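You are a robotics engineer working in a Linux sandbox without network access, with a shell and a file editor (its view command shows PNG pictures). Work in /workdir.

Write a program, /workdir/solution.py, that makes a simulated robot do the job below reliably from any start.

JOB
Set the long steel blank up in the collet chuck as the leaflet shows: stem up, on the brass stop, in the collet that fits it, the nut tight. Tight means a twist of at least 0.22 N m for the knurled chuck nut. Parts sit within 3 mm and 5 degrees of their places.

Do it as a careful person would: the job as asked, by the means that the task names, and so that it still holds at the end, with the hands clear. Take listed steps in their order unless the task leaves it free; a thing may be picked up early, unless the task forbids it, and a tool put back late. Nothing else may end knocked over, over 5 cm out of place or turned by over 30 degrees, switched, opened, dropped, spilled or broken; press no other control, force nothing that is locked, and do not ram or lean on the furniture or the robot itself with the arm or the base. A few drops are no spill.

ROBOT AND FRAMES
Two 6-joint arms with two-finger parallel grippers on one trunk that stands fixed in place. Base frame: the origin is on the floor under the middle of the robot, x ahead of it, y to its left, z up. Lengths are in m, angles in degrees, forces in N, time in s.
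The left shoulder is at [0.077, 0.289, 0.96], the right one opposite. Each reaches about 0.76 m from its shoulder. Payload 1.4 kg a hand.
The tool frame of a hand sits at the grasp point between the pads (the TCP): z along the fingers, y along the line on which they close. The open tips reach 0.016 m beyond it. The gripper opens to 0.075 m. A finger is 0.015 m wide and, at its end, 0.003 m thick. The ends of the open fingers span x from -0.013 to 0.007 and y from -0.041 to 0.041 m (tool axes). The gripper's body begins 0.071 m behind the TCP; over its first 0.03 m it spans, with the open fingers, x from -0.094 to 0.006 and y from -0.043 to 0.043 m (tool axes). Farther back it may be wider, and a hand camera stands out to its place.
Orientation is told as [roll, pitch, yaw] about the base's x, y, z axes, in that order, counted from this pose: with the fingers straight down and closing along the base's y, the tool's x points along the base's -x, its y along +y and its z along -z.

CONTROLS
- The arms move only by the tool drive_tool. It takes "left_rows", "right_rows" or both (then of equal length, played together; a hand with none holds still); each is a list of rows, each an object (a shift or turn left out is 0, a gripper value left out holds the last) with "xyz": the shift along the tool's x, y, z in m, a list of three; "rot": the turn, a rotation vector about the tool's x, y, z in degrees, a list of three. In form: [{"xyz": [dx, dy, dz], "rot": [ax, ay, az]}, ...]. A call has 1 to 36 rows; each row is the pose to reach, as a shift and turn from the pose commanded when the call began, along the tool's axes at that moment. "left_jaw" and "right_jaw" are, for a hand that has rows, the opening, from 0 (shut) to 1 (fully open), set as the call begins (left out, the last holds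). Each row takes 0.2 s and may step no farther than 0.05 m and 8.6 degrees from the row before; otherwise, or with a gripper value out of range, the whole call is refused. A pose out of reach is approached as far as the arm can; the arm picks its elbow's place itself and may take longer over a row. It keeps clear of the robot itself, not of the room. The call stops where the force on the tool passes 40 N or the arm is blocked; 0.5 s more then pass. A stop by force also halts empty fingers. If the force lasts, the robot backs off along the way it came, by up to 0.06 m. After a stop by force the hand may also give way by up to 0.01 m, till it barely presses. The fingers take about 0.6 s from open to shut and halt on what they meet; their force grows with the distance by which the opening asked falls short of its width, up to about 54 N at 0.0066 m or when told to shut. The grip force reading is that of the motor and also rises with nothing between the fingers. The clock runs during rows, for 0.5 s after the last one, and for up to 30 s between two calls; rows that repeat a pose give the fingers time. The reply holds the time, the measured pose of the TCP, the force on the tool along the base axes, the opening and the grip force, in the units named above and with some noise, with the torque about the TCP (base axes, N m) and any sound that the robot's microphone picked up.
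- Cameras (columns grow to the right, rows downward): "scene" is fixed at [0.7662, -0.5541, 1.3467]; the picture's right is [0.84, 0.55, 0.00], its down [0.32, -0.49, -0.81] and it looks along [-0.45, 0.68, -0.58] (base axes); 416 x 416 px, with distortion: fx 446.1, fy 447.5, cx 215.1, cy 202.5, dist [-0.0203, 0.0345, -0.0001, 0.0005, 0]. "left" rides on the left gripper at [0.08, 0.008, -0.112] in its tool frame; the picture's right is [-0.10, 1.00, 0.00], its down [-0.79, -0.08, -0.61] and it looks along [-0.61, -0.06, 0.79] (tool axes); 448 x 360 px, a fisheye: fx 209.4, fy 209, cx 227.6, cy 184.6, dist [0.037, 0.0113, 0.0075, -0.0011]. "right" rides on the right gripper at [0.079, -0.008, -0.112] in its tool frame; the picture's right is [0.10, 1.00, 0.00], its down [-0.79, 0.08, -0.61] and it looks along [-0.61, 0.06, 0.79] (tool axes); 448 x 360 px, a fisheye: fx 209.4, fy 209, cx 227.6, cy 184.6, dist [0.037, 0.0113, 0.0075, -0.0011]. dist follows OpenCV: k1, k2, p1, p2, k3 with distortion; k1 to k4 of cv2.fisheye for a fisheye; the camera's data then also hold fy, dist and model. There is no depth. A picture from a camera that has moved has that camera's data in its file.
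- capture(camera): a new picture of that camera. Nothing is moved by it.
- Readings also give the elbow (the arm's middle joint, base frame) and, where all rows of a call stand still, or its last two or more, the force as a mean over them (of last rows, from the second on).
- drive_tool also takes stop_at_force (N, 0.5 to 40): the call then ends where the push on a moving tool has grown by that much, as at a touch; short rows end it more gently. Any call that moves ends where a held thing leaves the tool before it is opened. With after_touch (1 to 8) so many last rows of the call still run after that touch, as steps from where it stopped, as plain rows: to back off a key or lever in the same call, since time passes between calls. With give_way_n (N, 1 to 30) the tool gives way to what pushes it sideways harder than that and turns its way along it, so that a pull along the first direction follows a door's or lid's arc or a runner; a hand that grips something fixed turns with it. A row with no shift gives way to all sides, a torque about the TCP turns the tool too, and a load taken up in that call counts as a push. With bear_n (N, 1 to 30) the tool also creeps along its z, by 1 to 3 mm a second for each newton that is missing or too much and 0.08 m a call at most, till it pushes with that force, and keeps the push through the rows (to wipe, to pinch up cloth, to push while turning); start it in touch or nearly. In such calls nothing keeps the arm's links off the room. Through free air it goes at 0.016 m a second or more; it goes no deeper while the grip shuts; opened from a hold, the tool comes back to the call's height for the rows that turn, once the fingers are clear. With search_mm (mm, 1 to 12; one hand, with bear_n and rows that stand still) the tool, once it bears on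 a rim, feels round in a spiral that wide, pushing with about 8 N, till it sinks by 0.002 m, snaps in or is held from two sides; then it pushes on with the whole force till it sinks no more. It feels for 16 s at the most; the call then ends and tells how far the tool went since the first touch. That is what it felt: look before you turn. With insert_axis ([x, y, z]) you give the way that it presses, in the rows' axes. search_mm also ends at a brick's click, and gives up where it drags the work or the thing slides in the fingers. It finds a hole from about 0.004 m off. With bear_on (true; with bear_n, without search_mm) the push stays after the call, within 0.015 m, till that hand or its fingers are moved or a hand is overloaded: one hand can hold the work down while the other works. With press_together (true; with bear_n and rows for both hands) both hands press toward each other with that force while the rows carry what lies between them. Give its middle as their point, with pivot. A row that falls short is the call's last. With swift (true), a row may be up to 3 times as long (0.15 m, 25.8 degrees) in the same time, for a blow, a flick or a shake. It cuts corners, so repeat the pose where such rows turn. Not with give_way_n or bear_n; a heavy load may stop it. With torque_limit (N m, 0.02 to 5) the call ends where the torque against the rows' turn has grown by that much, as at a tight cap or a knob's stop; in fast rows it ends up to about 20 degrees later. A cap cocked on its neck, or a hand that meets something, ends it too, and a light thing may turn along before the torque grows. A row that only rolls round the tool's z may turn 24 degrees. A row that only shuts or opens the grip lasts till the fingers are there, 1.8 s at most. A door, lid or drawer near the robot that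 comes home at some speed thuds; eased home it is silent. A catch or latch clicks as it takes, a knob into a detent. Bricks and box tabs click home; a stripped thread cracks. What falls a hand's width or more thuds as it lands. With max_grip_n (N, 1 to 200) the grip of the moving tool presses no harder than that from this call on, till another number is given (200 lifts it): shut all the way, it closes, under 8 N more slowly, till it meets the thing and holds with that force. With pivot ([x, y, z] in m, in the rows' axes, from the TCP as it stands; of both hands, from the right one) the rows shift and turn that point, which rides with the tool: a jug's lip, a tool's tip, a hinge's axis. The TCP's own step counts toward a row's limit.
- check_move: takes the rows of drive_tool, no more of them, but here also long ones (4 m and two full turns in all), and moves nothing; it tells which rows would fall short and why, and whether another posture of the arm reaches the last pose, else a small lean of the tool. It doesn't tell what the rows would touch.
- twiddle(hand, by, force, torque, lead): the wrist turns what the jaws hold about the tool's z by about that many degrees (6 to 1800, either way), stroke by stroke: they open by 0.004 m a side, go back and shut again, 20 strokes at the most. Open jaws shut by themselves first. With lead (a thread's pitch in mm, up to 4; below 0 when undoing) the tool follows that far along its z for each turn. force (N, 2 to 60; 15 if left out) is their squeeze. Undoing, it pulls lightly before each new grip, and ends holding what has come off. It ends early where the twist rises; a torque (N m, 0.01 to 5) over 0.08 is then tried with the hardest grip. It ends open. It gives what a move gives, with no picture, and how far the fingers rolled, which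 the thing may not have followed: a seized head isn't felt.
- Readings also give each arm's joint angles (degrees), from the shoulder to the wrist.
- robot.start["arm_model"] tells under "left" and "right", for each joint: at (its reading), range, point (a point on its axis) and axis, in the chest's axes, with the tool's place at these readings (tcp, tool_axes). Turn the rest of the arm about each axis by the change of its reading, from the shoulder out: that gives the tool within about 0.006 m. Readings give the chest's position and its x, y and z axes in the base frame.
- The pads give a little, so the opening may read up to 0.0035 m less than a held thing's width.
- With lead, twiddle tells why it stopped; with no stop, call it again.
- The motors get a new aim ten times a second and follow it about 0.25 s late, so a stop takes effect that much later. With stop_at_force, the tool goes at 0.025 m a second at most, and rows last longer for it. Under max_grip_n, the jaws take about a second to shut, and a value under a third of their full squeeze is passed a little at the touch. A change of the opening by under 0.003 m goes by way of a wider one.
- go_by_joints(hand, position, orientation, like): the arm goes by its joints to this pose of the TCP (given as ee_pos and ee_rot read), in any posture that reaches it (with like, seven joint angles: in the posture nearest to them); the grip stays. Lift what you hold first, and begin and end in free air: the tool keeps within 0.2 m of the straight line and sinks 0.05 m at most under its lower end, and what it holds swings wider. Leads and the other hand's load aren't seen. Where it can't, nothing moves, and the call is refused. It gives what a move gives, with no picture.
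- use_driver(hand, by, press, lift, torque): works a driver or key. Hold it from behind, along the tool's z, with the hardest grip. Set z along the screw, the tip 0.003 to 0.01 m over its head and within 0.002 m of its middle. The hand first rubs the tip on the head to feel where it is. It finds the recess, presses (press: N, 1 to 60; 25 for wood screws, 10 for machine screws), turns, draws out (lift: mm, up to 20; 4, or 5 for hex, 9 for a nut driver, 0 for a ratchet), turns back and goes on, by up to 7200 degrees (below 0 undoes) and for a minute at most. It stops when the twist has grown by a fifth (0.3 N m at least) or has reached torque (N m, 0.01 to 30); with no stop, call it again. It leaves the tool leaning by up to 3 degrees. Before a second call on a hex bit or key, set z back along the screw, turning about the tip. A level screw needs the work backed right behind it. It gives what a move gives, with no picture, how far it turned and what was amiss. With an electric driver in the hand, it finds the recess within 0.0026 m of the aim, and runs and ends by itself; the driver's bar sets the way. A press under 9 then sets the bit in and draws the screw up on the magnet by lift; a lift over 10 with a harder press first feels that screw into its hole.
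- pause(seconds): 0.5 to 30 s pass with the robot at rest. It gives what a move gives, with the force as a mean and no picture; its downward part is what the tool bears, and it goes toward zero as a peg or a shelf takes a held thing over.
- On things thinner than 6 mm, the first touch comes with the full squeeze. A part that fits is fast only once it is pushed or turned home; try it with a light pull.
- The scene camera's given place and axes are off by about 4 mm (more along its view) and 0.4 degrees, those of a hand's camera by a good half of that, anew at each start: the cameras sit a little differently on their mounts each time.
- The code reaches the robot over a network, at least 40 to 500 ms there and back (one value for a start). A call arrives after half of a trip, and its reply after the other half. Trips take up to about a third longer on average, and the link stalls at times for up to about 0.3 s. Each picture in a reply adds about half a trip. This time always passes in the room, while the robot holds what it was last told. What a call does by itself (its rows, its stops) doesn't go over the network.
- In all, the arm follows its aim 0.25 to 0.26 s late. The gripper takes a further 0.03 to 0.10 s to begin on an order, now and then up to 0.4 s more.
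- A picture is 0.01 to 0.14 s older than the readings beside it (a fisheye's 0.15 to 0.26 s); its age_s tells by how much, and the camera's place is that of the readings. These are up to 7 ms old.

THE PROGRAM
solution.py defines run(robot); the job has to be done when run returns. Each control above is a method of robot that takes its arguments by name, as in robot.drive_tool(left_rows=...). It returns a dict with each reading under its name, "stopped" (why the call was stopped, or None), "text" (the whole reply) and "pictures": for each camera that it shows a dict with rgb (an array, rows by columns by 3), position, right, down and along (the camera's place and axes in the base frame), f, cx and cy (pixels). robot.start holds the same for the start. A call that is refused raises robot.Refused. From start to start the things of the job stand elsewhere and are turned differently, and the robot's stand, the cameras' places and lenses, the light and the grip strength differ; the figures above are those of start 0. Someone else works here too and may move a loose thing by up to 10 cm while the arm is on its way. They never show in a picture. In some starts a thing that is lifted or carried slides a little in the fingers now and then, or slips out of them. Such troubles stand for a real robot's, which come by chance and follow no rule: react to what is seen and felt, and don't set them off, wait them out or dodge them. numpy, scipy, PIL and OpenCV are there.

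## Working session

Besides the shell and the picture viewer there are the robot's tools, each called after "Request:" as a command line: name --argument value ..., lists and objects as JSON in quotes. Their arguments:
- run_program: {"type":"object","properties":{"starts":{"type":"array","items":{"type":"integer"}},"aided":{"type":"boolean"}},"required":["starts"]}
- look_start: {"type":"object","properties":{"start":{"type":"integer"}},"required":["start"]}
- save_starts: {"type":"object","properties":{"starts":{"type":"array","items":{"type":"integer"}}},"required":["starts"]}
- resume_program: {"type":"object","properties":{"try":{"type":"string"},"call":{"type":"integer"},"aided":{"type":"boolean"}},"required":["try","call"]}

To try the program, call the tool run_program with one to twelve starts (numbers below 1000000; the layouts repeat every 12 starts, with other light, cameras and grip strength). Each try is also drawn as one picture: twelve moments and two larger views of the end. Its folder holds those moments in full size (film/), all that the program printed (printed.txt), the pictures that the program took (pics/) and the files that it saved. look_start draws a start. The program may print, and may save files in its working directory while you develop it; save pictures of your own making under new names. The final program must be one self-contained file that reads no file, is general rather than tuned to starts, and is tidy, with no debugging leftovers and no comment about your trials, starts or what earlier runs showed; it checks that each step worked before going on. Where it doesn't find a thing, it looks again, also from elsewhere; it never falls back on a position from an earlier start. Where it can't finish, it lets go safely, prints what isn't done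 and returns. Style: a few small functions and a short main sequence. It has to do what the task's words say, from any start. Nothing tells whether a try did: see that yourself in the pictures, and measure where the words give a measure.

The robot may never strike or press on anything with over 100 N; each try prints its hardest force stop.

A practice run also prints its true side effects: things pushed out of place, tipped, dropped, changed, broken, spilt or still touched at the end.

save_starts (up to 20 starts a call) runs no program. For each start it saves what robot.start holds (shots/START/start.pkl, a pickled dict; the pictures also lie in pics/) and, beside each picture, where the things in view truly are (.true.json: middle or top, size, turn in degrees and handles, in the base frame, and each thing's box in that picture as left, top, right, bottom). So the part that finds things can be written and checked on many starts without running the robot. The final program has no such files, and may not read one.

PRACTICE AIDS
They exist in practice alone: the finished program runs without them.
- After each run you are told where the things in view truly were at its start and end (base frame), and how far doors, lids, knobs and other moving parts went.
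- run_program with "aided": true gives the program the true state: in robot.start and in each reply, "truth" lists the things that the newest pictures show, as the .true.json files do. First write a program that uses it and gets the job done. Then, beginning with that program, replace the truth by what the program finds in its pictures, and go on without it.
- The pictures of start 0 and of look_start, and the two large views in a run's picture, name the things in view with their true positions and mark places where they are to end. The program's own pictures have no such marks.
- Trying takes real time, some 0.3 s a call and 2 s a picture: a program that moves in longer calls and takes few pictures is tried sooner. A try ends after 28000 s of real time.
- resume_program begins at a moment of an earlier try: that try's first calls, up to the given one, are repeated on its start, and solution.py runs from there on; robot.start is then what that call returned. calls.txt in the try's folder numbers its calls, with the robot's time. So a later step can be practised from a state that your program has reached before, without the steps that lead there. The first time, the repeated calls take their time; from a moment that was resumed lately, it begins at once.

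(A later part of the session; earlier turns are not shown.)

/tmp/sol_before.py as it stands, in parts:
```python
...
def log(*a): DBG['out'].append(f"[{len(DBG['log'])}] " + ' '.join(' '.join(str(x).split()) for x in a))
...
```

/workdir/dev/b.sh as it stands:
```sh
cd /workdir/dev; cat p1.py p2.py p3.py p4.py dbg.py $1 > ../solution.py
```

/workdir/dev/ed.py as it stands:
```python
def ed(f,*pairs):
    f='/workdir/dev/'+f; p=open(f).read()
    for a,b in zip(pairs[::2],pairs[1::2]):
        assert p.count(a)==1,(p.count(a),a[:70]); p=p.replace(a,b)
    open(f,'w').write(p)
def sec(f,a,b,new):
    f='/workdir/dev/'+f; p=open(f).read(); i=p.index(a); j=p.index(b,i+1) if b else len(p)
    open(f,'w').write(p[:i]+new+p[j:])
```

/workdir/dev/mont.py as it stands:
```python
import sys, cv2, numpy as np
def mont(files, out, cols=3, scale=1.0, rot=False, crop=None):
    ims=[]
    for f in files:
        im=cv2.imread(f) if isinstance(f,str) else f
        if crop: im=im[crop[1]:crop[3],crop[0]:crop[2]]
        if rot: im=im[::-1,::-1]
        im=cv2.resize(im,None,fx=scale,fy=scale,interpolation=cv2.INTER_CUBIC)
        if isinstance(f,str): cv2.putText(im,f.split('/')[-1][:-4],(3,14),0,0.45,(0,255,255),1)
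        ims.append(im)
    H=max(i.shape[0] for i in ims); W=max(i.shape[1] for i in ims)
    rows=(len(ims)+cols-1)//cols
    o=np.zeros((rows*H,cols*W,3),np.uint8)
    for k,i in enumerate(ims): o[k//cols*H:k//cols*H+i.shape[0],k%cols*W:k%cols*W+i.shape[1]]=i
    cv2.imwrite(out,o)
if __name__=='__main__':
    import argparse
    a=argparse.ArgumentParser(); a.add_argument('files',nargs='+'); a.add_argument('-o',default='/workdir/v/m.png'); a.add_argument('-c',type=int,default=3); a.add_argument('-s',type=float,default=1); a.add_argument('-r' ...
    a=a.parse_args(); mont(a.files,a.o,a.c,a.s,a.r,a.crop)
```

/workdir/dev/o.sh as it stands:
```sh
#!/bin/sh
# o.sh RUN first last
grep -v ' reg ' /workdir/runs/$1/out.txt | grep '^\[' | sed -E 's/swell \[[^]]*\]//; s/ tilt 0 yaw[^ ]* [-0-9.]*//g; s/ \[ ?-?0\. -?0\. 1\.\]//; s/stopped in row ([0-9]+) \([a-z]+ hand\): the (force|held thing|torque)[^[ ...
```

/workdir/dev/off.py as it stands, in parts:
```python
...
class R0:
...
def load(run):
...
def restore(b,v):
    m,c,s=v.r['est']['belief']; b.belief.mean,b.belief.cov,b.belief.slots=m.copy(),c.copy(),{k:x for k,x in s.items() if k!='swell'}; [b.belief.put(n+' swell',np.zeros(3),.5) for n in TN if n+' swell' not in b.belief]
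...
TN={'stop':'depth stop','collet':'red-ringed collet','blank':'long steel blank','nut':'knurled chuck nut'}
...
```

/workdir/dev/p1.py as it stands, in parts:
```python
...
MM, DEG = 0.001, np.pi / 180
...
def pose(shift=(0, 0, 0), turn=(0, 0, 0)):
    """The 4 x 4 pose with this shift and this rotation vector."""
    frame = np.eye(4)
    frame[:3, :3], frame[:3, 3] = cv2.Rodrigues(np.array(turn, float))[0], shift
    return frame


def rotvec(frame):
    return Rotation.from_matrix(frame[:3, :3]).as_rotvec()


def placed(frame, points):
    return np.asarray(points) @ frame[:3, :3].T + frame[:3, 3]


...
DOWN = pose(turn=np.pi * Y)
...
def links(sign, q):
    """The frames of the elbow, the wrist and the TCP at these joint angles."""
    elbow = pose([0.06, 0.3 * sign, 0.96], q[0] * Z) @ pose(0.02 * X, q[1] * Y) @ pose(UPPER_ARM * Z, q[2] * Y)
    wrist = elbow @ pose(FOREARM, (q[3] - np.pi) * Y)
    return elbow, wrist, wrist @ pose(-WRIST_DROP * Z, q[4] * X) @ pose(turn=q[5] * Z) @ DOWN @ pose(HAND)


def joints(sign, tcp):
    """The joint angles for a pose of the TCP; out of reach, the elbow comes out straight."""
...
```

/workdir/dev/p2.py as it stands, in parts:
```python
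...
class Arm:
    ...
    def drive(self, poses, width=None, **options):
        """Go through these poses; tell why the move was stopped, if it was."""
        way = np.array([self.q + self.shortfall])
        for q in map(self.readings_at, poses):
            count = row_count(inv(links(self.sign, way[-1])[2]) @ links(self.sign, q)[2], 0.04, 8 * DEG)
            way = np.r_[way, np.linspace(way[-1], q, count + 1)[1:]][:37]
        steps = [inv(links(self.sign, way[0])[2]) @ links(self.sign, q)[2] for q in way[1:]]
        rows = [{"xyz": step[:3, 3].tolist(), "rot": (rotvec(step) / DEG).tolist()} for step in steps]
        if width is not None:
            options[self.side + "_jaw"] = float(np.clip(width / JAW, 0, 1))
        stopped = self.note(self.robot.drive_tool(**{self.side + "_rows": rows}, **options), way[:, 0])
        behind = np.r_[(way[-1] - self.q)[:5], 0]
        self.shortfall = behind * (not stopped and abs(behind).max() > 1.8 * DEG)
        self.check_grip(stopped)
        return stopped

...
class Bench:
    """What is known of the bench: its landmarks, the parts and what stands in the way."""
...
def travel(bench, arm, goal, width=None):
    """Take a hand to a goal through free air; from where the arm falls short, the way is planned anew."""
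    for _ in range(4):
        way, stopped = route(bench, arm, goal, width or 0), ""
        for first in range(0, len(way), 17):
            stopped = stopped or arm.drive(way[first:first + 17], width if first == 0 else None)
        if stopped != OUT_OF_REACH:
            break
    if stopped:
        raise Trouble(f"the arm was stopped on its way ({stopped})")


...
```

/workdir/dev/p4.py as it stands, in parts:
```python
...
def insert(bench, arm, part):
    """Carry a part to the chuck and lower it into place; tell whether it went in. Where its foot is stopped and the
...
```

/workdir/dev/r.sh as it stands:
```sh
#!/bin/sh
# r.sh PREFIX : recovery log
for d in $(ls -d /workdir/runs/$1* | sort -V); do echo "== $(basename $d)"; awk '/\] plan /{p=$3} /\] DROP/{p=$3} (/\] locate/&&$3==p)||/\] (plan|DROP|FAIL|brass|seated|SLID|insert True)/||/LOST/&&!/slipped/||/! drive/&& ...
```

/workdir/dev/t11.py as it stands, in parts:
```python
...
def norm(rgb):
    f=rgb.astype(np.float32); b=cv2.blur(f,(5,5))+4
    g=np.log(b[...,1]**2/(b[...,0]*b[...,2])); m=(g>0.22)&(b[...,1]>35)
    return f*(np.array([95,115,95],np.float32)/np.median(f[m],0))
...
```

View /workdir/v/m.png

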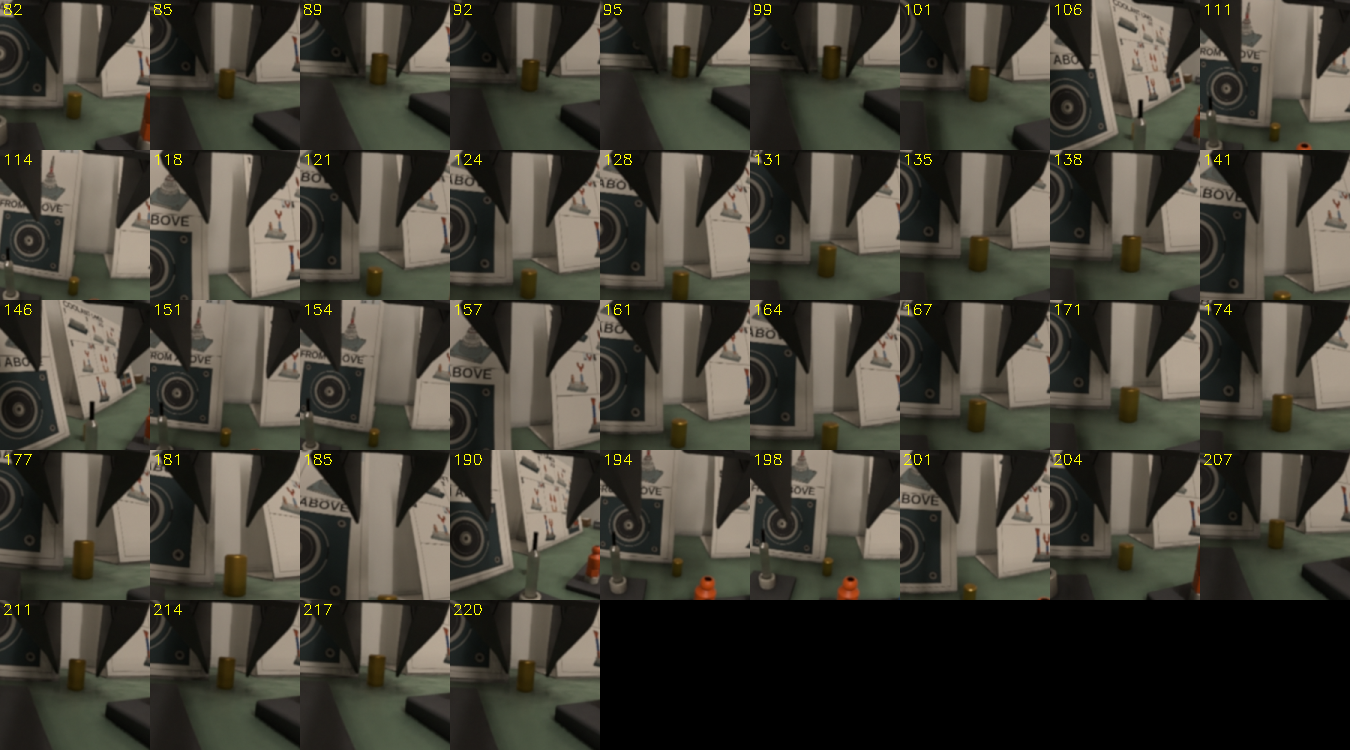

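Request:
run_program --starts '[63003]' --aided true

```text
start 63003: the program ran to its end; ended at 508 s after 287 calls; force stops 0; side effects: none; picture: runs/045_start63003/film.png
truly, at the start (base frame, m): depth stop middle [0.69, -0.039, 0.735], turned 109.0 degrees; red-ringed collet middle [0.408, 0.145, 0.738], turned -157.0 degrees; long steel blank middle [0.593, -0.019, 0.772], turned -45.0 degrees; knurled chuck nut middle [0.503, 0.086, 0.733], turned 49.0 degrees; yellow-ringed collet middle [0.277, 0.117, 0.748], turned -45.0 degrees; blue-ringed collet middle [0.364, 0.204, 0.748], turned -45.0 degrees; collet board middle [0.32, 0.16, 0.729], turned -45.0 degrees; collet chuck leaflet middle [0.608, 0.178, 0.867], turned -47.0 degrees; chuck parts board middle [0.547, -0.066, 0.732], turned -45.0 degrees
truly, at the end (base frame, m): long steel blank middle [0.395, 0.009, 0.812], turned -63.0 degrees; knurled chuck nut middle [0.395, 0.009, 0.796], turned -14.0 degrees; blue-ringed collet middle [0.364, 0.204, 0.748], turned -45.0 degrees; collet board middle [0.32, 0.16, 0.729], turned -45.0 degrees; yellow-ringed collet middle [0.277, 0.117, 0.748], turned -45.0 degrees
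the collet is not where it was
The nut went down by 4.4 mm and bore 0.41 N m.
```

```bash
cd /workdir/dev; cat > t81.py <<'E'
from off import *
import json
np.set_printoptions(suppress=True,precision=1,linewidth=200)
run,side,lo,hi=sys.argv[1],sys.argv[2],int(sys.argv[3]),int(sys.argv[4])
start,L=pickle.load(open('/workdir/runs/045_start63003/log.pkl','rb')); b=Bench(R0(start)); arm=b.arms[side=='right']
for f in sorted(glob.glob(f'/workdir/runs/{run}/pics/*_{side}.json')):
    n=int(f.split('/')[-1][:3])
    if lo<=n<=hi:
        j=json.load(open(f)); G=np.eye(4); G[:3]=np.transpose([j[k] for k in ("right","down","along","position")]); T=G@inv(arm.given_mount)
        print(n,(T[:3,3]*1000).round(),joints(arm.sign,T)/DEG)
E
python3 t81.py 044_start63003 right 78 230; sh o.sh 045_start63003 50 90 | grep -v ' per \|conform' | cut -c1-120 | head -30; python3 - <<'E'
import sys; sys.path.insert(0,'/workdir/dev')
from off import *
b,V,L=load('045_start63003'); restore(b,[v for v in V if 'est' in v.r][-1]); print(b.belief['right offsets']/DEG,b.belief['right sag']/DEG)
E
grep 'plan stop' ../runs/045_start63003/out.txt
```

```text
78 [674. -54. 845.] [21.9 66.2 44.  21.7 -0.9 -2.5]
82 [666. -54. 779.] [22.2 68.5 55.   8.  -1.  -2.8]
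85 [679. -46. 751.] [22.3 77.3 43.6 10.5 -0.8 -2.6]
89 [690. -44. 736.] [22.1 87.1 26.6 18.7 -0.4 -2.3]
92 [691. -42. 740.] [22.  90.6 18.  24.1  0.2 -2.3]
95 [687. -44. 734.] [22.  92.1 15.5 26.6  0.3 -2.1]
99 [691. -43. 744.] [21.9 91.6 14.9 26.5  0.7 -1.9]
101 [692. -42. 746.] [21.9 90.5 17.  25.3  0.8 -1.9]
106 [603. -11. 843.] [ 34.3  57.7  60.6  20.5 -32.6 -36. ]
111 [631. -92. 859.] [16.8 54.9 59.1 25.4 15.8 14.9]
114 [636. -98. 863.] [15.4 56.4 55.5 28.1 19.8 19.8]
118 [672. -51. 859.] [21.8 60.6 54.5 12.7  1.  -2.1]
121 [678. -47. 801.] [21.9 67.4 54.8  5.   0.6 -2.6]
124 [678. -46. 799.] [21.8 65.5 62.3 -4.8  1.7 -2.8]
128 [679. -46. 797.] [ 21.5  64.6  68.1 -14.2   2.7  -2.9]
131 [691. -40. 773.] [22.1 75.7 44.5  7.1  0.4 -2.3]
135 [703. -36. 763.] [22.  83.4 31.  12.8  0.6 -2.1]
138 [704. -35. 763.] [21.8 79.2 42.7  1.   1.8 -2.2]
141 [688. -37. 816.] [21.9 65.4 61.8 -8.7  2.8 -2.2]
146 [603. -10. 844.] [ 34.3  57.1  61.7  19.2 -32.2 -35.9]
151 [630. -89. 864.] [17.  53.7 60.6 24.  15.8 14.6]
154 [636. -96. 864.] [15.5 55.9 56.6 26.9 20.  20. ]
157 [672. -47. 861.] [22.1 60.  55.9 10.7  0.8 -2.3]
161 [678. -44. 802.] [22.1 67.1 55.9  3.4  0.8 -2.6]
164 [679. -45. 801.] [21.7 64.9 64.3 -7.9  2.1 -2.7]
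167 [692. -40. 777.] [22.1 74.9 45.9  5.5  0.5 -2.1]
171 [702. -34. 765.] [22.2 83.  31.6 12.3  0.5 -2.3]
174 [707. -33. 769.] [21.8 78.7 43.4 -0.4  2.  -2.4]
177 [707. -31. 766.] [ 21.5  76.9  51.9 -12.2   3.7  -2.3]
181 [710. -28. 776.] [ 21.2  75.7  57.2 -22.2   5.5  -2.4]
185 [689. -36. 811.] [ 20.8  65.8  74.5 -34.6   7.5  -2.4]
190 [593. -13. 828.] [ 34.8  60.3  56.8  26.2 -32.9 -35.9]
194 [626. -94. 844.] [17.2 58.2 54.3 31.  14.2 15.1]
198 [ 629. -101.  845.] [15.8 60.1 50.1 34.7 17.9 20. ]
201 [665. -57. 837.] [21.8 62.8 52.5 16.5 -0.1 -1.9]
204 [668. -51. 780.] [22.2 69.3 53.2  9.  -0.4 -2.6]
207 [677. -49. 752.] [22.2 76.5 44.9 10.5 -0.8 -2.7]
211 [688. -45. 741.] [22.2 83.5 33.2 15.1 -1.  -2.6]
214 [691. -44. 739.] [22.2 85.8 28.5 17.5 -1.2 -2.6]
217 [691. -43. 738.] [22.3 87.8 24.6 19.8 -1.2 -2.6]
220 [693. -43. 743.] [22.3 87.7 24.1 20.2 -1.2 -2.6]
227 [395.  -1. 842.] [ 41.7  21.1 125.1 -14.   -0.4  -2. ]
230 [393.  -1. 821.] [ 41.9  24.2 128.  -21.1  -0.7  -2.5]
[62] fit stop 1.0 mid [691.9 -34.9 731.9] d [-7.7 0.1 -3.1 -0.1 -0. ]  stop:[690. -39. 735.]
[65] fit stop 0.88 mid [694.5 -36.2 730.2] d [-5.1 -1.2 -4.8 -0. -0. ]  stop:[690. -39. 735.]
[65] miss [ 2.51 1.68 -1.51]
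[68] fit stop 0.87 mid [695.6 -35.5 729.7] d [-4. -0.5 -5.3 0. 0. ]  stop:[690. -39. 735.]
[71] fit stop 0.82 mid [695.5 -33.9 730. ] d [-4. 1.1 -5. 0. 0. ]  stop:[690. -39. 735.]
[71] miss [ 1.63 -0.13 3.22]
[74] fit stop 0.8 mid [696.3 -34. 730.9] d [-3.3 1. -4.1 0. 0.1]  stop:[690. -39. 735.]
[74] miss [1.63 0.59 4.96]
[77] fit stop 0.82 mid [697.4 -33. 731.2] d [-2.1 2. -3.8 0. 0.1]  stop:[690. -39. 735.]
[77] miss [ 1.29 0.97 -0.26]
[78] width 15.5
[83] fit stop 0.86 mid [400.7 6.7 831. ] d [ 1.5 -0. 3. -0. 0.7]  stop:[396. 7. 832.]
[83] fit stop 0.66 mid [400. 6. 830.6] d [ 0.5 -0. 2.5 -0. -0. ]  stop:[396. 7. 832.]
[83] SLID
[83] held stop err [ 0.3 0.2 -1. ] tilt 0.8 0 foot [ 1.2 -1.6 96. ]
[86] fit stop 0.56 mid [399.4 8.1 818.9] d [ 1.4 -0.1 -0. -0. 0.8]  stop:[394. 8. 819.]
[86] fit stop 0.47 mid [398.7 7.4 819. ] d [ 0.4 -0.1 0.1 -0. 0.2]  stop:[394. 8. 819.]
[86] held stop err [0.3 0.1 0. ] tilt 0.7 0 foot [-0.8 -0.8 84. ]
[86] miss [ 0.8 0.87 -2.05]
[89] fit stop 0.64 mid [400.1 9.4 816.6] d [ 1.3 -0. -0.2 -0. 0.6]  stop:[395. 9. 817.] tilt 1 yaw 129.0
[89] fit stop 0.53 mid [399.5 8.8 816.8] d [ 0.4 -0.1 -0. -0. 0.2]  stop:[395. 9. 817.] tilt 1 yaw 129.0
[89] held stop err [ 0.1 0.6 -0.2] tilt 0.3 1 foot [ 0.1 0.8 81.8]
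[89] miss [-0.07 -0.6 0.24]
[90] insert False [ 0.3 0.68 65.07] [-1.7 -1.8 1.3]
[ 0.75  0.09  0.36 -3.36 -1.71  0.78] [ 0.02 -0.04  0.09]
[31] plan stop right 50 [5.01 1.67] [23.13 81.85 34.56 12.65 -2.44 -1.99] roll 0 spare 18 
```

```bash
cd /workdir/dev; cat > t82.py <<'E'
# residuals of drive calls: where the arm ended against start reading @ last row
from off import *
np.set_printoptions(suppress=True,precision=1,linewidth=200)
out=[]
for d in sorted(glob.glob('/workdir/runs/03[0-9]_*')+glob.glob('/workdir/runs/04[0125]_*')):
    if not os.path.exists(d+'/log.pkl'): continue
    start,L=pickle.load(open(d+'/log.pkl','rb'))
    rd=lambda r,s: pose(r[s+'_ee_pos'],Rotation.from_euler('xyz',r[s+'_ee_rot'],degrees=True).as_rotvec())@DOWN
    for s,sign in (('left',1),('right',-1)):
        T=rd(start,s); sf=np.zeros(6); rows=[]
        for i,(n,kw,r) in enumerate(L):
            if s+'_ee_pos' not in r: continue
            N=rd(r,s)
            if s+'_rows' in kw:
                row=kw[s+'_rows'][-1]; M=pose(row['xyz'],np.array(row['rot'])*DEG); q=joints(sign,N)
                res=inv(T@M)@N; stopped=(r['stopped'] or '')[:1] or 'o'*('out of reach' in r['text'])
                behind=np.r_[(joints(sign,links(sign,joints(sign,T)+sf)[2]@M)-q)[:5],0]; had=sf.any()
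                sf=behind*(not stopped and abs(behind).max()>1.8*DEG)
                rows.append(dict(run=d.split('/')[-1],s=s,i=i+1,had=had,sf=sf,stopped=stopped,res=res,q=q,F=np.array(r[s+'_contact_force']),move=norm(row['xyz']),behind=behind,text=r['text']))
            T=N
        out.append(rows)
pickle.dump(out,open('/tmp/resid.pkl','wb'))
E
python3 t82.py; cat > t83.py <<'E'
from off import *
np.set_printoptions(suppress=True,precision=1,linewidth=200)
out=pickle.load(open('/tmp/resid.pkl','rb')); print(len(out)//2,'runs',sum(map(len,out)),'calls'); n=0
f=lambda r: f"{norm(r['res'][:3,3])*1000:.0f}mm/{norm(rotvec(r['res']))/DEG:.1f}"
E=[]
for rows in out:
    k=0
    while k<len(rows):
        if rows[k]['sf'].any():
            j=k
            while j<len(rows)-1 and rows[j]['sf'].any(): j+=1
            E.append((j-k,rows,k,j)); k=j+1
        else: k+=1
print(np.bincount([e[0] for e in E]))
for n,rows,k,j in sorted(E,key=lambda e:-e[0])[:32]:
    r=rows[k]; print(r['run'][1:3],r['run'][9:],r['s'][0],r['i'],'n',n,'el',round(r['q'][2]/DEG),'F',round(norm(r['F'])),'mv',round(r['move']*1000),(r['sf'][:5]/DEG).round(),[f(x) for x in rows[k-1:k+3]],rows[k-1]['stopped'],'| end',f(rows[j]),rows[j]['stopped'])
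E
python3 t83.py
```

```text
117 runs 17050 calls
[  0 132  44  12   7   1   2   0   1   1   0   0   0   0   0   2   1]
30 52 l 256 n 16 el 42 F 2 mv 48 [ 0. -1. -1.  3.  0.] ['9mm/2.3', '11mm/1.1', '1mm/0.4', '2mm/0.3']  | end 8mm/1.0 
34 83 l 104 n 15 el 88 F 3 mv 48 [-1. -1. -2.  2.  2.] ['9mm/1.9', '20mm/2.8', '6mm/0.5', '4mm/0.7']  | end 16mm/1.5 s
35 35 l 69 n 15 el 46 F 3 mv 35 [-0. -1.  2. -1.  0.] ['2mm/0.3', '2mm/0.2', '2mm/0.4', '3mm/0.1']  | end 2mm/0.1 
30 61 r 181 n 9 el 94 F 12 mv 6 [-0. -1.  0.  4. -1.] ['6mm/1.1', '13mm/3.4', '4mm/1.0', '38mm/9.0']  | end 275mm/29.9 o
30 57 r 250 n 8 el 60 F 23 mv 16 [-0.  2. -0. -3. -0.] ['1mm/0.3', '12mm/1.5', '2mm/0.6', '1mm/0.5']  | end 16mm/0.8 
30 57 r 316 n 6 el 102 F 4 mv 43 [ 0. -1.  1. -6. -1.] ['2mm/0.6', '26mm/5.9', '3mm/0.3', '1mm/0.3']  | end 245mm/36.2 o
30 66 l 99 n 6 el 41 F 4 mv 34 [-0. -1.  2. -1.  0.] ['3mm/0.5', '2mm/0.2', '1mm/0.2', '0mm/0.3']  | end 1mm/0.3 
34 83 r 256 n 5 el 53 F 8 mv 288 [ 0. -1.  3. -1. -0.] ['2mm/0.3', '6mm/0.2', '2mm/0.1', '2mm/0.3']  | end 1mm/0.2 
30 52 l 249 n 4 el 58 F 2 mv 25 [-0. -1. -1.  4.  0.] ['7mm/1.5', '14mm/1.9', '2mm/0.4', '2mm/0.5']  | end 9mm/2.3 
30 61 r 127 n 4 el 39 F 7 mv 293 [ 0. -2.  4. -2. -0.] ['3mm/0.2', '5mm/0.2', '2mm/0.4', '3mm/0.2']  | end 2mm/0.4 
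34 84 l 390 n 4 el 36 F 7 mv 60 [-0. -1.  2. -1.  0.] ['3mm/0.4', '3mm/0.0', '1mm/0.2', '2mm/0.4']  | end 2mm/0.4 
35 48 l 8 n 4 el 69 F 7 mv 69 [-0. -1.  2. -1.  0.] ['3mm/0.3', '4mm/0.2', '3mm/0.3', '4mm/0.5']  | end 5mm/0.6 
35 69 r 208 n 4 el 57 F 9 mv 329 [-0. -1.  2. -1.  0.] ['5mm/0.7', '5mm/0.3', '4mm/0.2', '1mm/0.4']  | end 2mm/0.4 
40 59 l 439 n 4 el 45 F 7 mv 33 [-0. -1.  2. -0.  0.] ['3mm/0.5', '3mm/0.6', '2mm/0.2', '3mm/0.6']  | end 2mm/0.4 
40 59 r 247 n 4 el 25 F 10 mv 17 [ 0. -1.  3. -0. -0.] ['1mm/0.4', '16mm/2.7', '7mm/1.4', '4mm/0.6']  | end 1mm/0.3 
30 57 r 306 n 3 el 88 F 8 mv 7 [ 0. -0.  0.  2.  0.] ['7mm/1.5', '9mm/2.1', '1mm/0.3', '1mm/0.3']  | end 2mm/0.6 
30 59 l 439 n 3 el 39 F 10 mv 243 [-0.  1. -3.  2. -0.] ['2mm/0.4', '2mm/0.4', '3mm/0.3', '3mm/0.6']  | end 1mm/0.4 
30 63 r 47 n 3 el 48 F 2 mv 298 [ 0. -2.  3. -2. -0.] ['3mm/0.3', '5mm/0.3', '1mm/0.4', '1mm/0.2']  | end 1mm/0.4 
32 76 l 56 n 3 el 38 F 2 mv 54 [ 0. -1.  2. -1.  0.] ['2mm/0.3', '2mm/0.1', '3mm/0.4', '3mm/0.1']  | end 6mm/0.4 
34 85 r 588 n 3 el 34 F 10 mv 18 [-0.  1. -3.  2.  0.] ['2mm/0.3', '1mm/0.3', '4mm/1.0', '3mm/0.2']  | end 3mm/0.6 
34 87 r 282 n 3 el 91 F 10 mv 6 [ 0. -1. -0.  4.  0.] ['4mm/0.5', '10mm/3.1', '2mm/0.8', '21mm/4.5']  | end 1mm/0.4 
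36 101 l 167 n 3 el 40 F 8 mv 240 [-0. -1.  3. -2.  0.] ['2mm/0.3', '3mm/0.4', '2mm/0.3', '2mm/0.6']  | end 1mm/0.4 
37 111 l 192 n 3 el 37 F 7 mv 62 [ 0. -1.  2. -1.  0.] ['2mm/0.2', '2mm/0.5', '2mm/0.2', '1mm/0.2']  | end 1mm/0.4 
38 11 r 100 n 3 el 41 F 10 mv 142 [ 0. -1.  3. -2. -0.] ['4mm/0.4', '4mm/0.2', '2mm/0.2', '3mm/0.7']  | end 2mm/0.5 
40 55 r 265 n 3 el 46 F 6 mv 62 [-0.  1. -2.  1. -0.] ['5mm/0.2', '5mm/0.6', '5mm/0.1', '3mm/0.5']  | end 1mm/0.3 
41 48 r 133 n 3 el 43 F 1 mv 337 [ 0. -1.  2. -1.  0.] ['4mm/0.7', '5mm/0.3', '1mm/0.2', '1mm/0.2']  | end 3mm/0.3 
41 59 l 23 n 3 el 55 F 6 mv 73 [ 0.  1. -2.  2. -0.] ['3mm/0.2', '1mm/0.7', '2mm/0.4', '2mm/0.2']  | end 2mm/0.6 
31 52 l 121 n 2 el 35 F 3 mv 15 [ 0. -1.  2. -1. -0.] ['1mm/0.4', '4mm/0.4', '3mm/0.3', '2mm/0.2']  | end 2mm/0.2 
31 68 l 30 n 2 el 32 F 3 mv 52 [ 0. -2.  4. -2.  0.] ['1mm/0.3', '1mm/0.6', '0mm/0.1', '3mm/0.3']  | end 3mm/0.3 
32 69 l 35 n 2 el 39 F 7 mv 22 [ 0.  1. -2.  1. -0.] ['2mm/0.2', '2mm/0.2', '2mm/0.3', '0mm/0.5']  | end 0mm/0.5 
32 69 r 236 n 2 el 59 F 3 mv 324 [ 0. -1.  2. -1.  0.] ['4mm/0.4', '6mm/0.5', '3mm/0.3', '3mm/0.1']  | end 3mm/0.1 
32 70 l 96 n 2 el 34 F 6 mv 50 [ 0. -1.  2. -1. -0.] ['2mm/0.7', '1mm/0.5', '1mm/0.4', '1mm/0.3']  | end 1mm/0.3 
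```

```bash
cd /workdir/dev; cat > t84.py <<'E'
from off import *
np.set_printoptions(suppress=True,precision=1,linewidth=200)
out=pickle.load(open('/tmp/resid.pkl','rb'))
f=lambda r: f"{norm(r['res'][:3,3])*1000:.0f}/{norm(rotvec(r['res']))/DEG:.1f}{r['stopped']}"
for rows in out:
    for k,r in enumerate(rows[:-2]):
        if r['sf'].any() and not r['had'] and (norm(r['res'][:3,3])>.007 or norm(rotvec(r['res']))>1.5*DEG):
            n=rows[k+1]; print(r['run'][1:3],r['run'][9:],r['i'],'el',round(r['q'][2]/DEG),'F',round(norm(r['F'])),'mv',round(r['move']*1000),f(rows[k-1]),f(r),f(n),'z%+.0f'%(r['res'][2,3]*1000),'stale' if n['sf'].any() and rows[k+2]['sf'].any() else '',end=' | ')
E
python3 t84.py
```

```text
30 52 249 el 58 F 2 mv 25 7/1.5 14/1.9 2/0.4 z+13 stale | 30 52 256 el 42 F 2 mv 48 9/2.3 11/1.1 1/0.4 z+9 stale | 30 57 250 el 60 F 23 mv 16 1/0.3 12/1.5 2/0.6 z-12 stale | 30 57 306 el 88 F 8 mv 7 7/1.5 9/2.1 1/0.3 z+2 stale | 30 57 316 el 102 F 4 mv 43 2/0.6 26/5.9 3/0.3 z-2 stale | 30 61 181 el 94 F 12 mv 6 6/1.1 13/3.4 4/1.0 z+5 stale | 34 83 104 el 88 F 3 mv 48 9/1.9 20/2.8 6/0.5 z+17 stale | 34 83 150 el 85 F 12 mv 16 16/1.5s 14/3.1 13/2.8 z-3  | 34 84 119 el 47 F 10 mv 25 5/0.5 8/2.2 8/1.8 z+0  | 34 85 804 el 18 F 4 mv 60 3/0.3 9/1.4 2/0.9 z+4  | 34 87 491 el 76 F 5 mv 38 1/0.4 8/2.3 8/1.8 z-4  | 34 87 507 el 74 F 13 mv 39 0/0.1 25/6.6 25/6.1 z-11  | 34 87 282 el 91 F 10 mv 6 4/0.5 10/3.1 2/0.8 z+8 stale | 34 88 441 el 20 F 4 mv 12 5/0.7 8/1.0 6/1.2 z+3  | 35 35 277 el 49 F 1 mv 6 1/0.2 1/1.8 2/0.5 z-1  | 35 37 202 el 116 F 9 mv 38 1/0.0 29/5.7 23/5.6 z-2  | 35 37 212 el 118 F 4 mv 39 1/0.0 9/2.1 7/2.5 z-1  | 40 58 209 el 64 F 9 mv 39 1/0.2 14/3.6 16/3.5 z-7  | 40 59 247 el 25 F 10 mv 17 1/0.4 16/2.7 7/1.4 z-5 stale | 40 59 354 el 106 F 2 mv 38 0/0.0 11/2.2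 11/2.0 z+0  | 40 59 370 el 107 F 7 mv 38 1/0.1 24/4.5 22/4.5 z+1  | 
```

```bash
cd /workdir/dev; python3 - <<'E'
from ed import *
ed('p2.py','''        """Go through these poses; tell why the move was stopped, if it was."""''',
'''        """Go through these poses; tell why the move was stopped, if it was. Rows count from the commanded pose, of
        which a hand that bears on something falls short."""''',
'''        self.shortfall = behind * (not stopped and abs(behind).max() > 1.8 * DEG)
''','''        self.shortfall = behind * (not stopped and norm([behind[0], behind[1:4].sum(), behind[4]]) > 1.7 * DEG)
''',
'''width if first == 0 else None)
''','''width if first == 0 else None)
            arm.shortfall = np.zeros(6)
''')
E
sh b.sh; cat > t85.py <<'E'
from off import *
out=pickle.load(open('/tmp/resid.pkl','rb'))
f=lambda r: f"{norm(r['res'][:3,3])*1000:.0f}/{norm(rotvec(r['res']))/DEG:.1f}{r['stopped']}"
for rows in out:
    for k,r in enumerate(rows[:-2]):
        b=r['behind']
        if not r['had'] and not r['stopped'] and norm([b[0],b[1:4].sum(),b[4]])>1.7*DEG and not r['sf'].any(): print(r['run'][1:3],r['run'][9:],r['i'],'mv',round(r['move']*1000),f(r),f(rows[k+1]),end=' | ')
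E
python3 t85.py
```

```text
30 52 311 mv 0 11/2.1 8/1.2 | 30 52 337 mv 17 3/1.6 1/0.0 | 30 52 359 mv 40 8/1.7 7/1.6 | 34 83 103 mv 0 9/1.9 20/2.8 | 41 54 157 mv 25 8/1.9 1/1.1 | 
```

Request:
run_program --starts '[303,315,327,339,351,363]'

```text
start 303: the program ran to its end; ended at 500 s after 286 calls; force stops 0; side effects: none; picture: runs/046_start303/film.png
truly, at the start (base frame, m): depth stop middle [0.69, -0.039, 0.735], turned 109.0 degrees; red-ringed collet middle [0.408, 0.145, 0.738], turned -157.0 degrees; long steel blank middle [0.593, -0.019, 0.772], turned -45.0 degrees; knurled chuck nut middle [0.503, 0.086, 0.733], turned 49.0 degrees; blue-ringed collet middle [0.364, 0.204, 0.748], turned -45.0 degrees; yellow-ringed collet middle [0.276, 0.117, 0.748], turned -45.0 degrees; collet board middle [0.32, 0.161, 0.729], turned -45.0 degrees; collet chuck leaflet middle [0.608, 0.178, 0.867], turned -47.0 degrees; chuck parts board middle [0.547, -0.066, 0.732], turned -45.0 degrees
truly, at the end (base frame, m): long steel blank middle [0.396, 0.01, 0.812], turned -63.0 degrees; knurled chuck nut middle [0.395, 0.009, 0.796], turned -4.0 degrees; blue-ringed collet middle [0.364, 0.204, 0.748], turned -45.0 degrees; collet board middle [0.32, 0.161, 0.729], turned -45.0 degrees; yellow-ringed collet middle [0.276, 0.117, 0.748], turned -45.0 degrees
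The nut went down by 4.5 mm and bore 0.44 N m.

start 315: the program ran to its end; ended at 544 s after 271 calls; force stops 0; side effects: none; picture: runs/046_start315/film.png
truly, at the start (base frame, m): depth stop middle [0.69, -0.039, 0.735], turned 109.0 degrees; red-ringed collet middle [0.408, 0.145, 0.738], turned -157.0 degrees; long steel blank middle [0.593, -0.019, 0.772], turned -45.0 degrees; knurled chuck nut middle [0.503, 0.086, 0.733], turned 49.0 degrees; blue-ringed collet middle [0.364, 0.204, 0.748], turned -45.0 degrees; yellow-ringed collet middle [0.277, 0.117, 0.748], turned -45.0 degrees; collet board middle [0.32, 0.16, 0.729], turned -45.0 degrees; collet chuck leaflet middle [0.608, 0.178, 0.867], turned -47.0 degrees; chuck parts board middle [0.547, -0.066, 0.732], turned -45.0 degrees; round nozzle middle [0.574, -0.185, 0.746], turned -45.0 degrees
truly, at the end (base frame, m): long steel blank middle [0.395, 0.009, 0.812], turned -65.0 degrees; knurled chuck nut middle [0.395, 0.009, 0.796], turned -32.0 degrees; blue-ringed collet middle [0.364, 0.204, 0.748], turned -45.0 degrees; collet board middle [0.32, 0.16, 0.729], turned -45.0 degrees; yellow-ringed collet middle [0.277, 0.117, 0.748], turned -45.0 degrees
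The nut went down by 4.5 mm and bore 0.51 N m.

start 327: the program ran to its end; ended at 238 s after 126 calls; force stops 0; side effects: none; picture: runs/046_start327/film.png
truly, at the start (base frame, m): depth stop middle [0.69, -0.039, 0.735], turned 109.0 degrees; red-ringed collet middle [0.408, 0.145, 0.738], turned -157.0 degrees; long steel blank middle [0.593, -0.019, 0.772], turned -45.0 degrees; knurled chuck nut middle [0.503, 0.086, 0.733], turned 49.0 degrees; yellow-ringed collet middle [0.277, 0.117, 0.748], turned -45.0 degrees; blue-ringed collet middle [0.364, 0.204, 0.748], turned -45.0 degrees; collet board middle [0.32, 0.16, 0.729], turned -45.0 degrees; chuck parts board middle [0.547, -0.066, 0.732], turned -45.0 degrees; round nozzle middle [0.574, -0.185, 0.746], turned -45.0 degrees; collet chuck leaflet middle [0.608, 0.178, 0.867], turned -47.0 degrees; coolant valve fitting middle [0.634, -0.125, 0.759], turned -45.0 degrees; two-way branch middle [0.625, -0.236, 0.752], turned -45.0 degrees; hose board middle [0.631, -0.179, 0.73], turned -45.0 degrees; short hose piece middle [0.689, -0.173, 0.751], turned -45.0 degrees
truly, at the end (base frame, m): depth stop middle [0.747, -0.134, 0.728], turned 48.0 degrees; red-ringed collet middle [0.408, 0.145, 0.738], turned -157.0 degrees; long steel blank middle [0.593, -0.019, 0.772], turned -45.0 degrees; knurled chuck nut middle [0.503, 0.086, 0.733], turned 49.0 degrees; blue-ringed collet middle [0.364, 0.204, 0.748], turned -45.0 degrees; collet board middle [0.32, 0.16, 0.729], turned -45.0 degrees; yellow-ringed collet middle [0.277, 0.117, 0.748], turned -45.0 degrees
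the stop slipped out of the fingers
the stop is not where it was
Stopped, since the stop is out of reach. Not done: the stop is not on the chuck, the collet is not on the chuck, the blank is not on the chuck, the nut is not on the chuck, the nut is not tight.

start 339: the program ran to its end; ended at 606 s after 294 calls; force stops 0; side effects: none; picture: runs/046_start339/film.png
truly, at the start (base frame, m): depth stop middle [0.69, -0.039, 0.735], turned 109.0 degrees; red-ringed collet middle [0.408, 0.145, 0.738], turned -157.0 degrees; long steel blank middle [0.593, -0.019, 0.772], turned -45.0 degrees; knurled chuck nut middle [0.503, 0.086, 0.733], turned 49.0 degrees; yellow-ringed collet middle [0.277, 0.117, 0.748], turned -45.0 degrees; blue-ringed collet middle [0.364, 0.204, 0.748], turned -45.0 degrees; collet board middle [0.32, 0.16, 0.729], turned -45.0 degrees; collet chuck leaflet middle [0.608, 0.178, 0.867], turned -47.0 degrees; chuck parts board middle [0.547, -0.066, 0.732], turned -45.0 degrees; round nozzle middle [0.574, -0.185, 0.746], turned -45.0 degrees
truly, at the end (base frame, m): long steel blank middle [0.395, 0.009, 0.812], turned -56.0 degrees; knurled chuck nut middle [0.395, 0.009, 0.797], turned 56.0 degrees; blue-ringed collet middle [0.364, 0.204, 0.748], turned -45.0 degrees; collet board middle [0.32, 0.16, 0.729], turned -45.0 degrees; yellow-ringed collet middle [0.277, 0.117, 0.748], turned -45.0 degrees
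The nut went down by 3.3 mm and bore 0.49 N m.

start 351: the program ran to its end; ended at 463 s after 269 calls; force stops 0; side effects: none; picture: runs/046_start351/film.png
truly, at the start (base frame, m): depth stop middle [0.69, -0.039, 0.735], turned 109.0 degrees; red-ringed collet middle [0.408, 0.145, 0.738], turned -157.0 degrees; long steel blank middle [0.593, -0.019, 0.772], turned -45.0 degrees; knurled chuck nut middle [0.503, 0.086, 0.733], turned 49.0 degrees; blue-ringed collet middle [0.364, 0.204, 0.748], turned -45.0 degrees; yellow-ringed collet middle [0.277, 0.117, 0.748], turned -45.0 degrees; collet board middle [0.32, 0.16, 0.729], turned -45.0 degrees; collet chuck leaflet middle [0.608, 0.178, 0.867], turned -47.0 degrees; chuck parts board middle [0.547, -0.066, 0.732], turned -45.0 degrees; round nozzle middle [0.574, -0.185, 0.746], turned -45.0 degrees; coolant valve fitting middle [0.634, -0.125, 0.759], turned -45.0 degrees; two-way branch middle [0.625, -0.236, 0.752], turned -45.0 degrees; hose board middle [0.631, -0.179, 0.73], turned -45.0 degrees
truly, at the end (base frame, m): long steel blank middle [0.395, 0.009, 0.812], turned -63.0 degrees; knurled chuck nut middle [0.395, 0.009, 0.796], turned -19.0 degrees; blue-ringed collet middle [0.364, 0.204, 0.748], turned -45.0 degrees; collet board middle [0.32, 0.16, 0.729], turned -45.0 degrees; yellow-ringed collet middle [0.277, 0.117, 0.748], turned -45.0 degrees
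The nut went down by 4.5 mm and bore 0.41 N m.

start 363: the program ran to its end; ended at 507 s after 287 calls; force stops 0; side effects: none; picture: runs/046_start363/film.png
truly, at the start (base frame, m): depth stop middle [0.69, -0.039, 0.735], turned 109.0 degrees; red-ringed collet middle [0.408, 0.145, 0.738], turned -157.0 degrees; long steel blank middle [0.593, -0.019, 0.772], turned -45.0 degrees; knurled chuck nut middle [0.503, 0.086, 0.733], turned 49.0 degrees; yellow-ringed collet middle [0.277, 0.117, 0.748], turned -45.0 degrees; blue-ringed collet middle [0.364, 0.204, 0.748], turned -45.0 degrees; collet board middle [0.32, 0.16, 0.729], turned -45.0 degrees; collet chuck leaflet middle [0.608, 0.178, 0.867], turned -47.0 degrees; chuck parts board middle [0.547, -0.066, 0.732], turned -45.0 degrees
truly, at the end (base frame, m): long steel blank middle [0.395, 0.009, 0.812], turned -55.0 degrees; knurled chuck nut middle [0.395, 0.009, 0.797], turned 57.0 degrees; blue-ringed collet middle [0.364, 0.204, 0.748], turned -45.0 degrees; collet board middle [0.32, 0.16, 0.729], turned -45.0 degrees; yellow-ringed collet middle [0.277, 0.117, 0.748], turned -45.0 degrees
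the collet is not where it was
The nut went down by 3.5 mm and bore 0.52 N m.
```

```bash
cd /workdir/dev; sh r.sh 046_start327; sh o.sh 046_start327 62 126 | grep -v ' per \|conform\|spot\|fit_views\|fit \(nut\|blank\|collet\)' | cut -c1-135 | head -50; grep 'plan stop' ../runs/046_start327/out.txt ../runs/036_start99/out.txt | cut -c1-220
```

```text
== 046_start327
[32] plan stop right 50 [4.67 1.33] roll 0 spare 18 
[103] locate stop 0.69 [672.7 -65.1 725. ] [-0.74 0.68 0. ]
[103] plan stop right -45 [20.8 17.24] roll 20 spare 8 
[110] LOST the stop is not where it was
[122] locate stop 0.8 [ 747. -131. 725.1] [-0.74 0.67 0. ]
[62] fit stop 1.0 mid [688.8 -36.1 732.1] d [-3.9 2.5 -2.9 -0. -0. ]  None
[65] fit stop 0.98 mid [690.8 -36.2 730.5] d [-1.9 2.4 -4.5 -0. -0. ]  None
[65] miss [ 1.57 3.28 -2.48]
[68] fit stop 0.85 mid [692. -35.4 729.9] d [-0.7 3.2 -5.1 -0. 0. ]  None
[71] fit stop 0.86 mid [693.2 -34.6 729.7] d [ 0.5 4. -5.3 -0. 0. ]  None
[71] miss [ 2. 0.95 -0.6 ]
[74] fit stop 0.9 mid [694.5 -34.4 730. ] d [ 1.8 4.2 -5. -0. 0.1]  None
[74] miss [2.29 0.99 2.51]
[77] fit stop 0.78 mid [695.4 -33.9 730.8] d [ 2.7 4.6 -4.2 0. 0.1]  None
[77] miss [2.14 0.8 5.71]
[80] fit stop 0.79 mid [696.1 -33.5 730.8] d [ 3.4 5.1 -4.2 0. 0. ]  None
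[80] miss [-0.67 -0.5 -3.75]
[83] fit stop 0.8 mid [696.7 -33.3 730.1] d [ 4. 5.2 -4.9 0. 0. ]  None
[83] miss [-0.45 -0.31 -4.43]
[86] fit stop 0.88 mid [697.8 -32.8 729.7] d [ 5.2 5.8 -5.3 0. 0.1]  None
[86] miss [ 1.48 0.43 -0.78]
[87] width 15.2
[89] ! drive_tool STOP(7 held thing) 
[90] LOST the stop slipped out of the fingers
[90] truth None None None None
[103] fit stop 0.42 mid [671.3 -66. 724.5] d [ 3.3 0.4 -0.1 -3.2 -3.7]  None
[103] fit stop 0.97 mid [671.9 -65.3 724.1] d [ 4. -0.6 0. -2.1 -1.2]  None
[103] fit stop 1.0 mid [672.7 -65.1 725. ] d [ 3. -1.2 -0.4 -3.4 -1.8]  None
[103] fit stop 0.53 mid [664.7 -78.1 734.6] d [ 3.9 -3.3 -8. -1.4 1.4]  None
[103] fit stop 0.74 mid [668.1 -69.7 728.6] d [ 11. -11. -2.5 2.1 9.5]  None
[103] fit stop 0.54 mid [671.6 -65.9 725.6] d [ 13.1 -14.7 -0.9 -6.5 3.3]  None
[103] fit stop 0.55 mid [661. -71.6 724.3] d [ -2.8 -8.9 -10.8 -8.4 -1.5]  None
[103] fit stop 0.42 mid [671.3 -66.1 724.6] d [ 3.3 0.5 -0.1 -3. -2.8]  None
[103] fit stop 0.97 mid [671.8 -65.4 724.2] d [ 4. -0.6 0. -1.7 -0.6]  None
[103] fit stop 1.0 mid [672.7 -65.1 725. ] d [ 3.1 -1.3 -0.4 -3.2 -1.3]  None
[103] locate stop 0.69 [672.7 -65.1 725. ] [-0.74 0.68 0. ] None
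[103] locate collet 0.24 [406.2 143.9 735.4] [-0. 0.01 1. ] None
[103] locate blank 0.58 [592.9 -19.2 772.5] [0. 0.01 1. ] None
[103] locate nut 0.59 [501.7 85.4 732.9] [-0. 0.01 1. ] None
[103] plan stop right -45 [20.8 17.24] [ 26.44 83.25 32.1 31.2 -34.04 -67.22] roll 20 spare 8 
[107] fit stop 0.56 mid [673.5 -65.2 725.9] d [ 2.4 -1.7 -1. -3.2 0. ]  None
[110] LOST the stop is not where it was
[110] truth None None None None
[122] fit stop 0.83 mid [ 743.6 -133. 726.3] d [ 2.5 -0.1 -1.1 1.7 3.6]  None
[122] fit stop 1.0 mid [ 746.5 -131.3 725.2] d [ 3.3 -2.9 -2. -1.7 1.1]  None
[122] fit stop 1.0 mid [ 747. -131. 725.2] d [ 3.1 -3.3 -2.1 -3.1 0. ]  None
[122] fit stop 0.72 mid [ 735.6 -137.5 732.8] d [ 3.8 2.5 -7.7 -7.1 -12.9]  None
[122] fit stop 0.82 mid [ 743. -132.1 727.9] d [ 9.1 -6.7 -11.3 -0.9 -9.6]  None
[122] fit stop 0.95 mid [ 743.7 -131.3 727.6] d [ 9.5 -8.2 -11.5 1.6 -8.6]  None
[122] fit stop 0.21 mid [ 731.8 -130.2 725.5] d [-4.8 -5.2 -9.7 7.8 7.4]  None
[122] fit stop 0.48 mid [ 737.5 -130.9 733. ] d [ -2.2 -8.3 -3.2 26.6 -16.5]  None
[122] fit stop 0.91 mid [ 738.1 -130.6 731.9] d [ -2.4 -8.3 -4.8 29.7 -22.4]  None
[122] fit stop 0.58 mid [ 737.9 -135.9 730.7] d [ 0.5 -8.2 1.2 21.7 4.2]  None
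[122] fit stop 0.58 mid [ 743. -132.5 727.2] d [ 3.8 -7.3 -5.1 21.4 5.5]  None
[122] fit stop 0.61 mid [ 744.2 -131.7 727. ] d [ 4.9 -6.6 -6.1 20.1 6.6]  None
../runs/046_start327/out.txt:[32] plan stop right 50 [4.67 1.33] [22.85 79.95 38.93 10.18 -2.23 -1.81] roll 0 spare 18 
../runs/046_start327/out.txt:[103] plan stop right -45 [20.8 17.24] [ 26.44 83.25 32.1 31.2 -34.04 -67.22] roll 20 spare 8 
../runs/036_start99/out.txt:[43] plan stop right 50 [4.48 1.15] [21.91 77.02 44.66 7.33 -1.48 -1.23] roll 0 spare 18 
```

```bash
cd /workdir/dev; python3 - <<'E'
import cv2,glob,numpy as np
from mont import mont
T=[]
F=sorted(glob.glob('/workdir/runs/046_start327/pics/*_right.png'))
for f in F[-18:]:
    n=int(f.split('/')[-1][:3])
    im=cv2.imread(f)[20:280,100:360][::-1,::-1].copy(); im=cv2.resize(im,(220,220),interpolation=cv2.INTER_AREA); cv2.putText(im,str(n),(2,14),0,.5,(0,255,255)); T.append(im)
mont(T,'/workdir/v/m.png',6,1)
E
```

```text
(no output)
```

View /workdir/v/m.png

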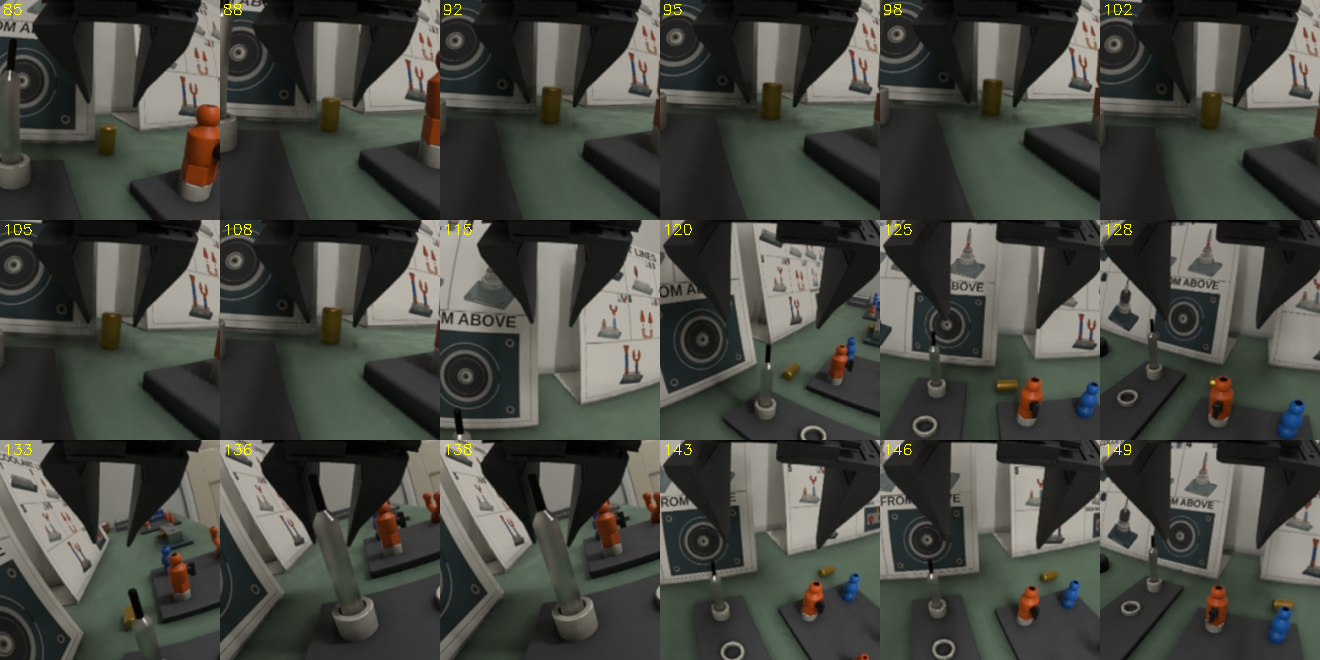

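```bash
cd /workdir/dev; cat > t86.py <<'E'
# where each part was gripped against where it stood, from the pictures' camera data
from off import *
import json
start,L=pickle.load(open('/workdir/runs/045_start63003/log.pkl','rb')); b=Bench(R0(start)); home={}
for k in range(48,60):
    s,l=pickle.load(open(f'/workdir/runs/041_start{k}/log.pkl','rb')); T={t['name']:t for t in s['truth']}; home[k%12]={n:np.array(T[TN[n]]['centre'][:2]) for n in TN}
for d in sorted(sum((glob.glob(f'/workdir/runs/{a}*') for a in sys.argv[1:]),[])):
    P=[l for l in open(d+'/printed.txt').read().split('\n') if l and not l.startswith('The nut')]
    if not P: continue
    H=home[int(d.split('start')[1])%12]; low=[]
    for f in sorted(glob.glob(d+'/pics/*t.json')):
        j=json.load(open(f)); G=np.eye(4); G[:3]=np.transpose([j[k] for k in ("right","down","along","position")]); T=G@inv(b.arms['right' in f].given_mount); p=placed(T,.009*Z)
        if p[2]<.758: low=[x for x in low if norm(x-p[:2])>.02]+[p[:2]]
    print(d.split('/')[-1],P,{n:int(min(norm(x-H[n]) for x in low)*1000) for n in ('stop','collet','nut')})
E
python3 t86.py 043 044
```

```text
043_start200 ['the nut is not where it was'] {'stop': 16, 'collet': 14, 'nut': 81}
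043_start204 ['the stop is not where it was'] {'stop': 71, 'collet': 5, 'nut': 5}
043_start205 ['the stop is not where it was'] {'stop': 92, 'collet': 10, 'nut': 6}
043_start210 ['the stop is not where it was'] {'stop': 88, 'collet': 4, 'nut': 9}
044_start41005 ['the stop is not where it was'] {'stop': 74, 'collet': 9, 'nut': 5}
044_start52010 ['the stop is not where it was'] {'stop': 53, 'collet': 3, 'nut': 2}
044_start63003 ['the stop is not where it was', 'the fingers did not get the stop', 'the fingers did not get the stop'] {'stop': 8, 'collet': 2, 'nut': 3}
044_start85001 ['the stop is not where it was'] {'stop': 71, 'collet': 5, 'nut': 3}
```

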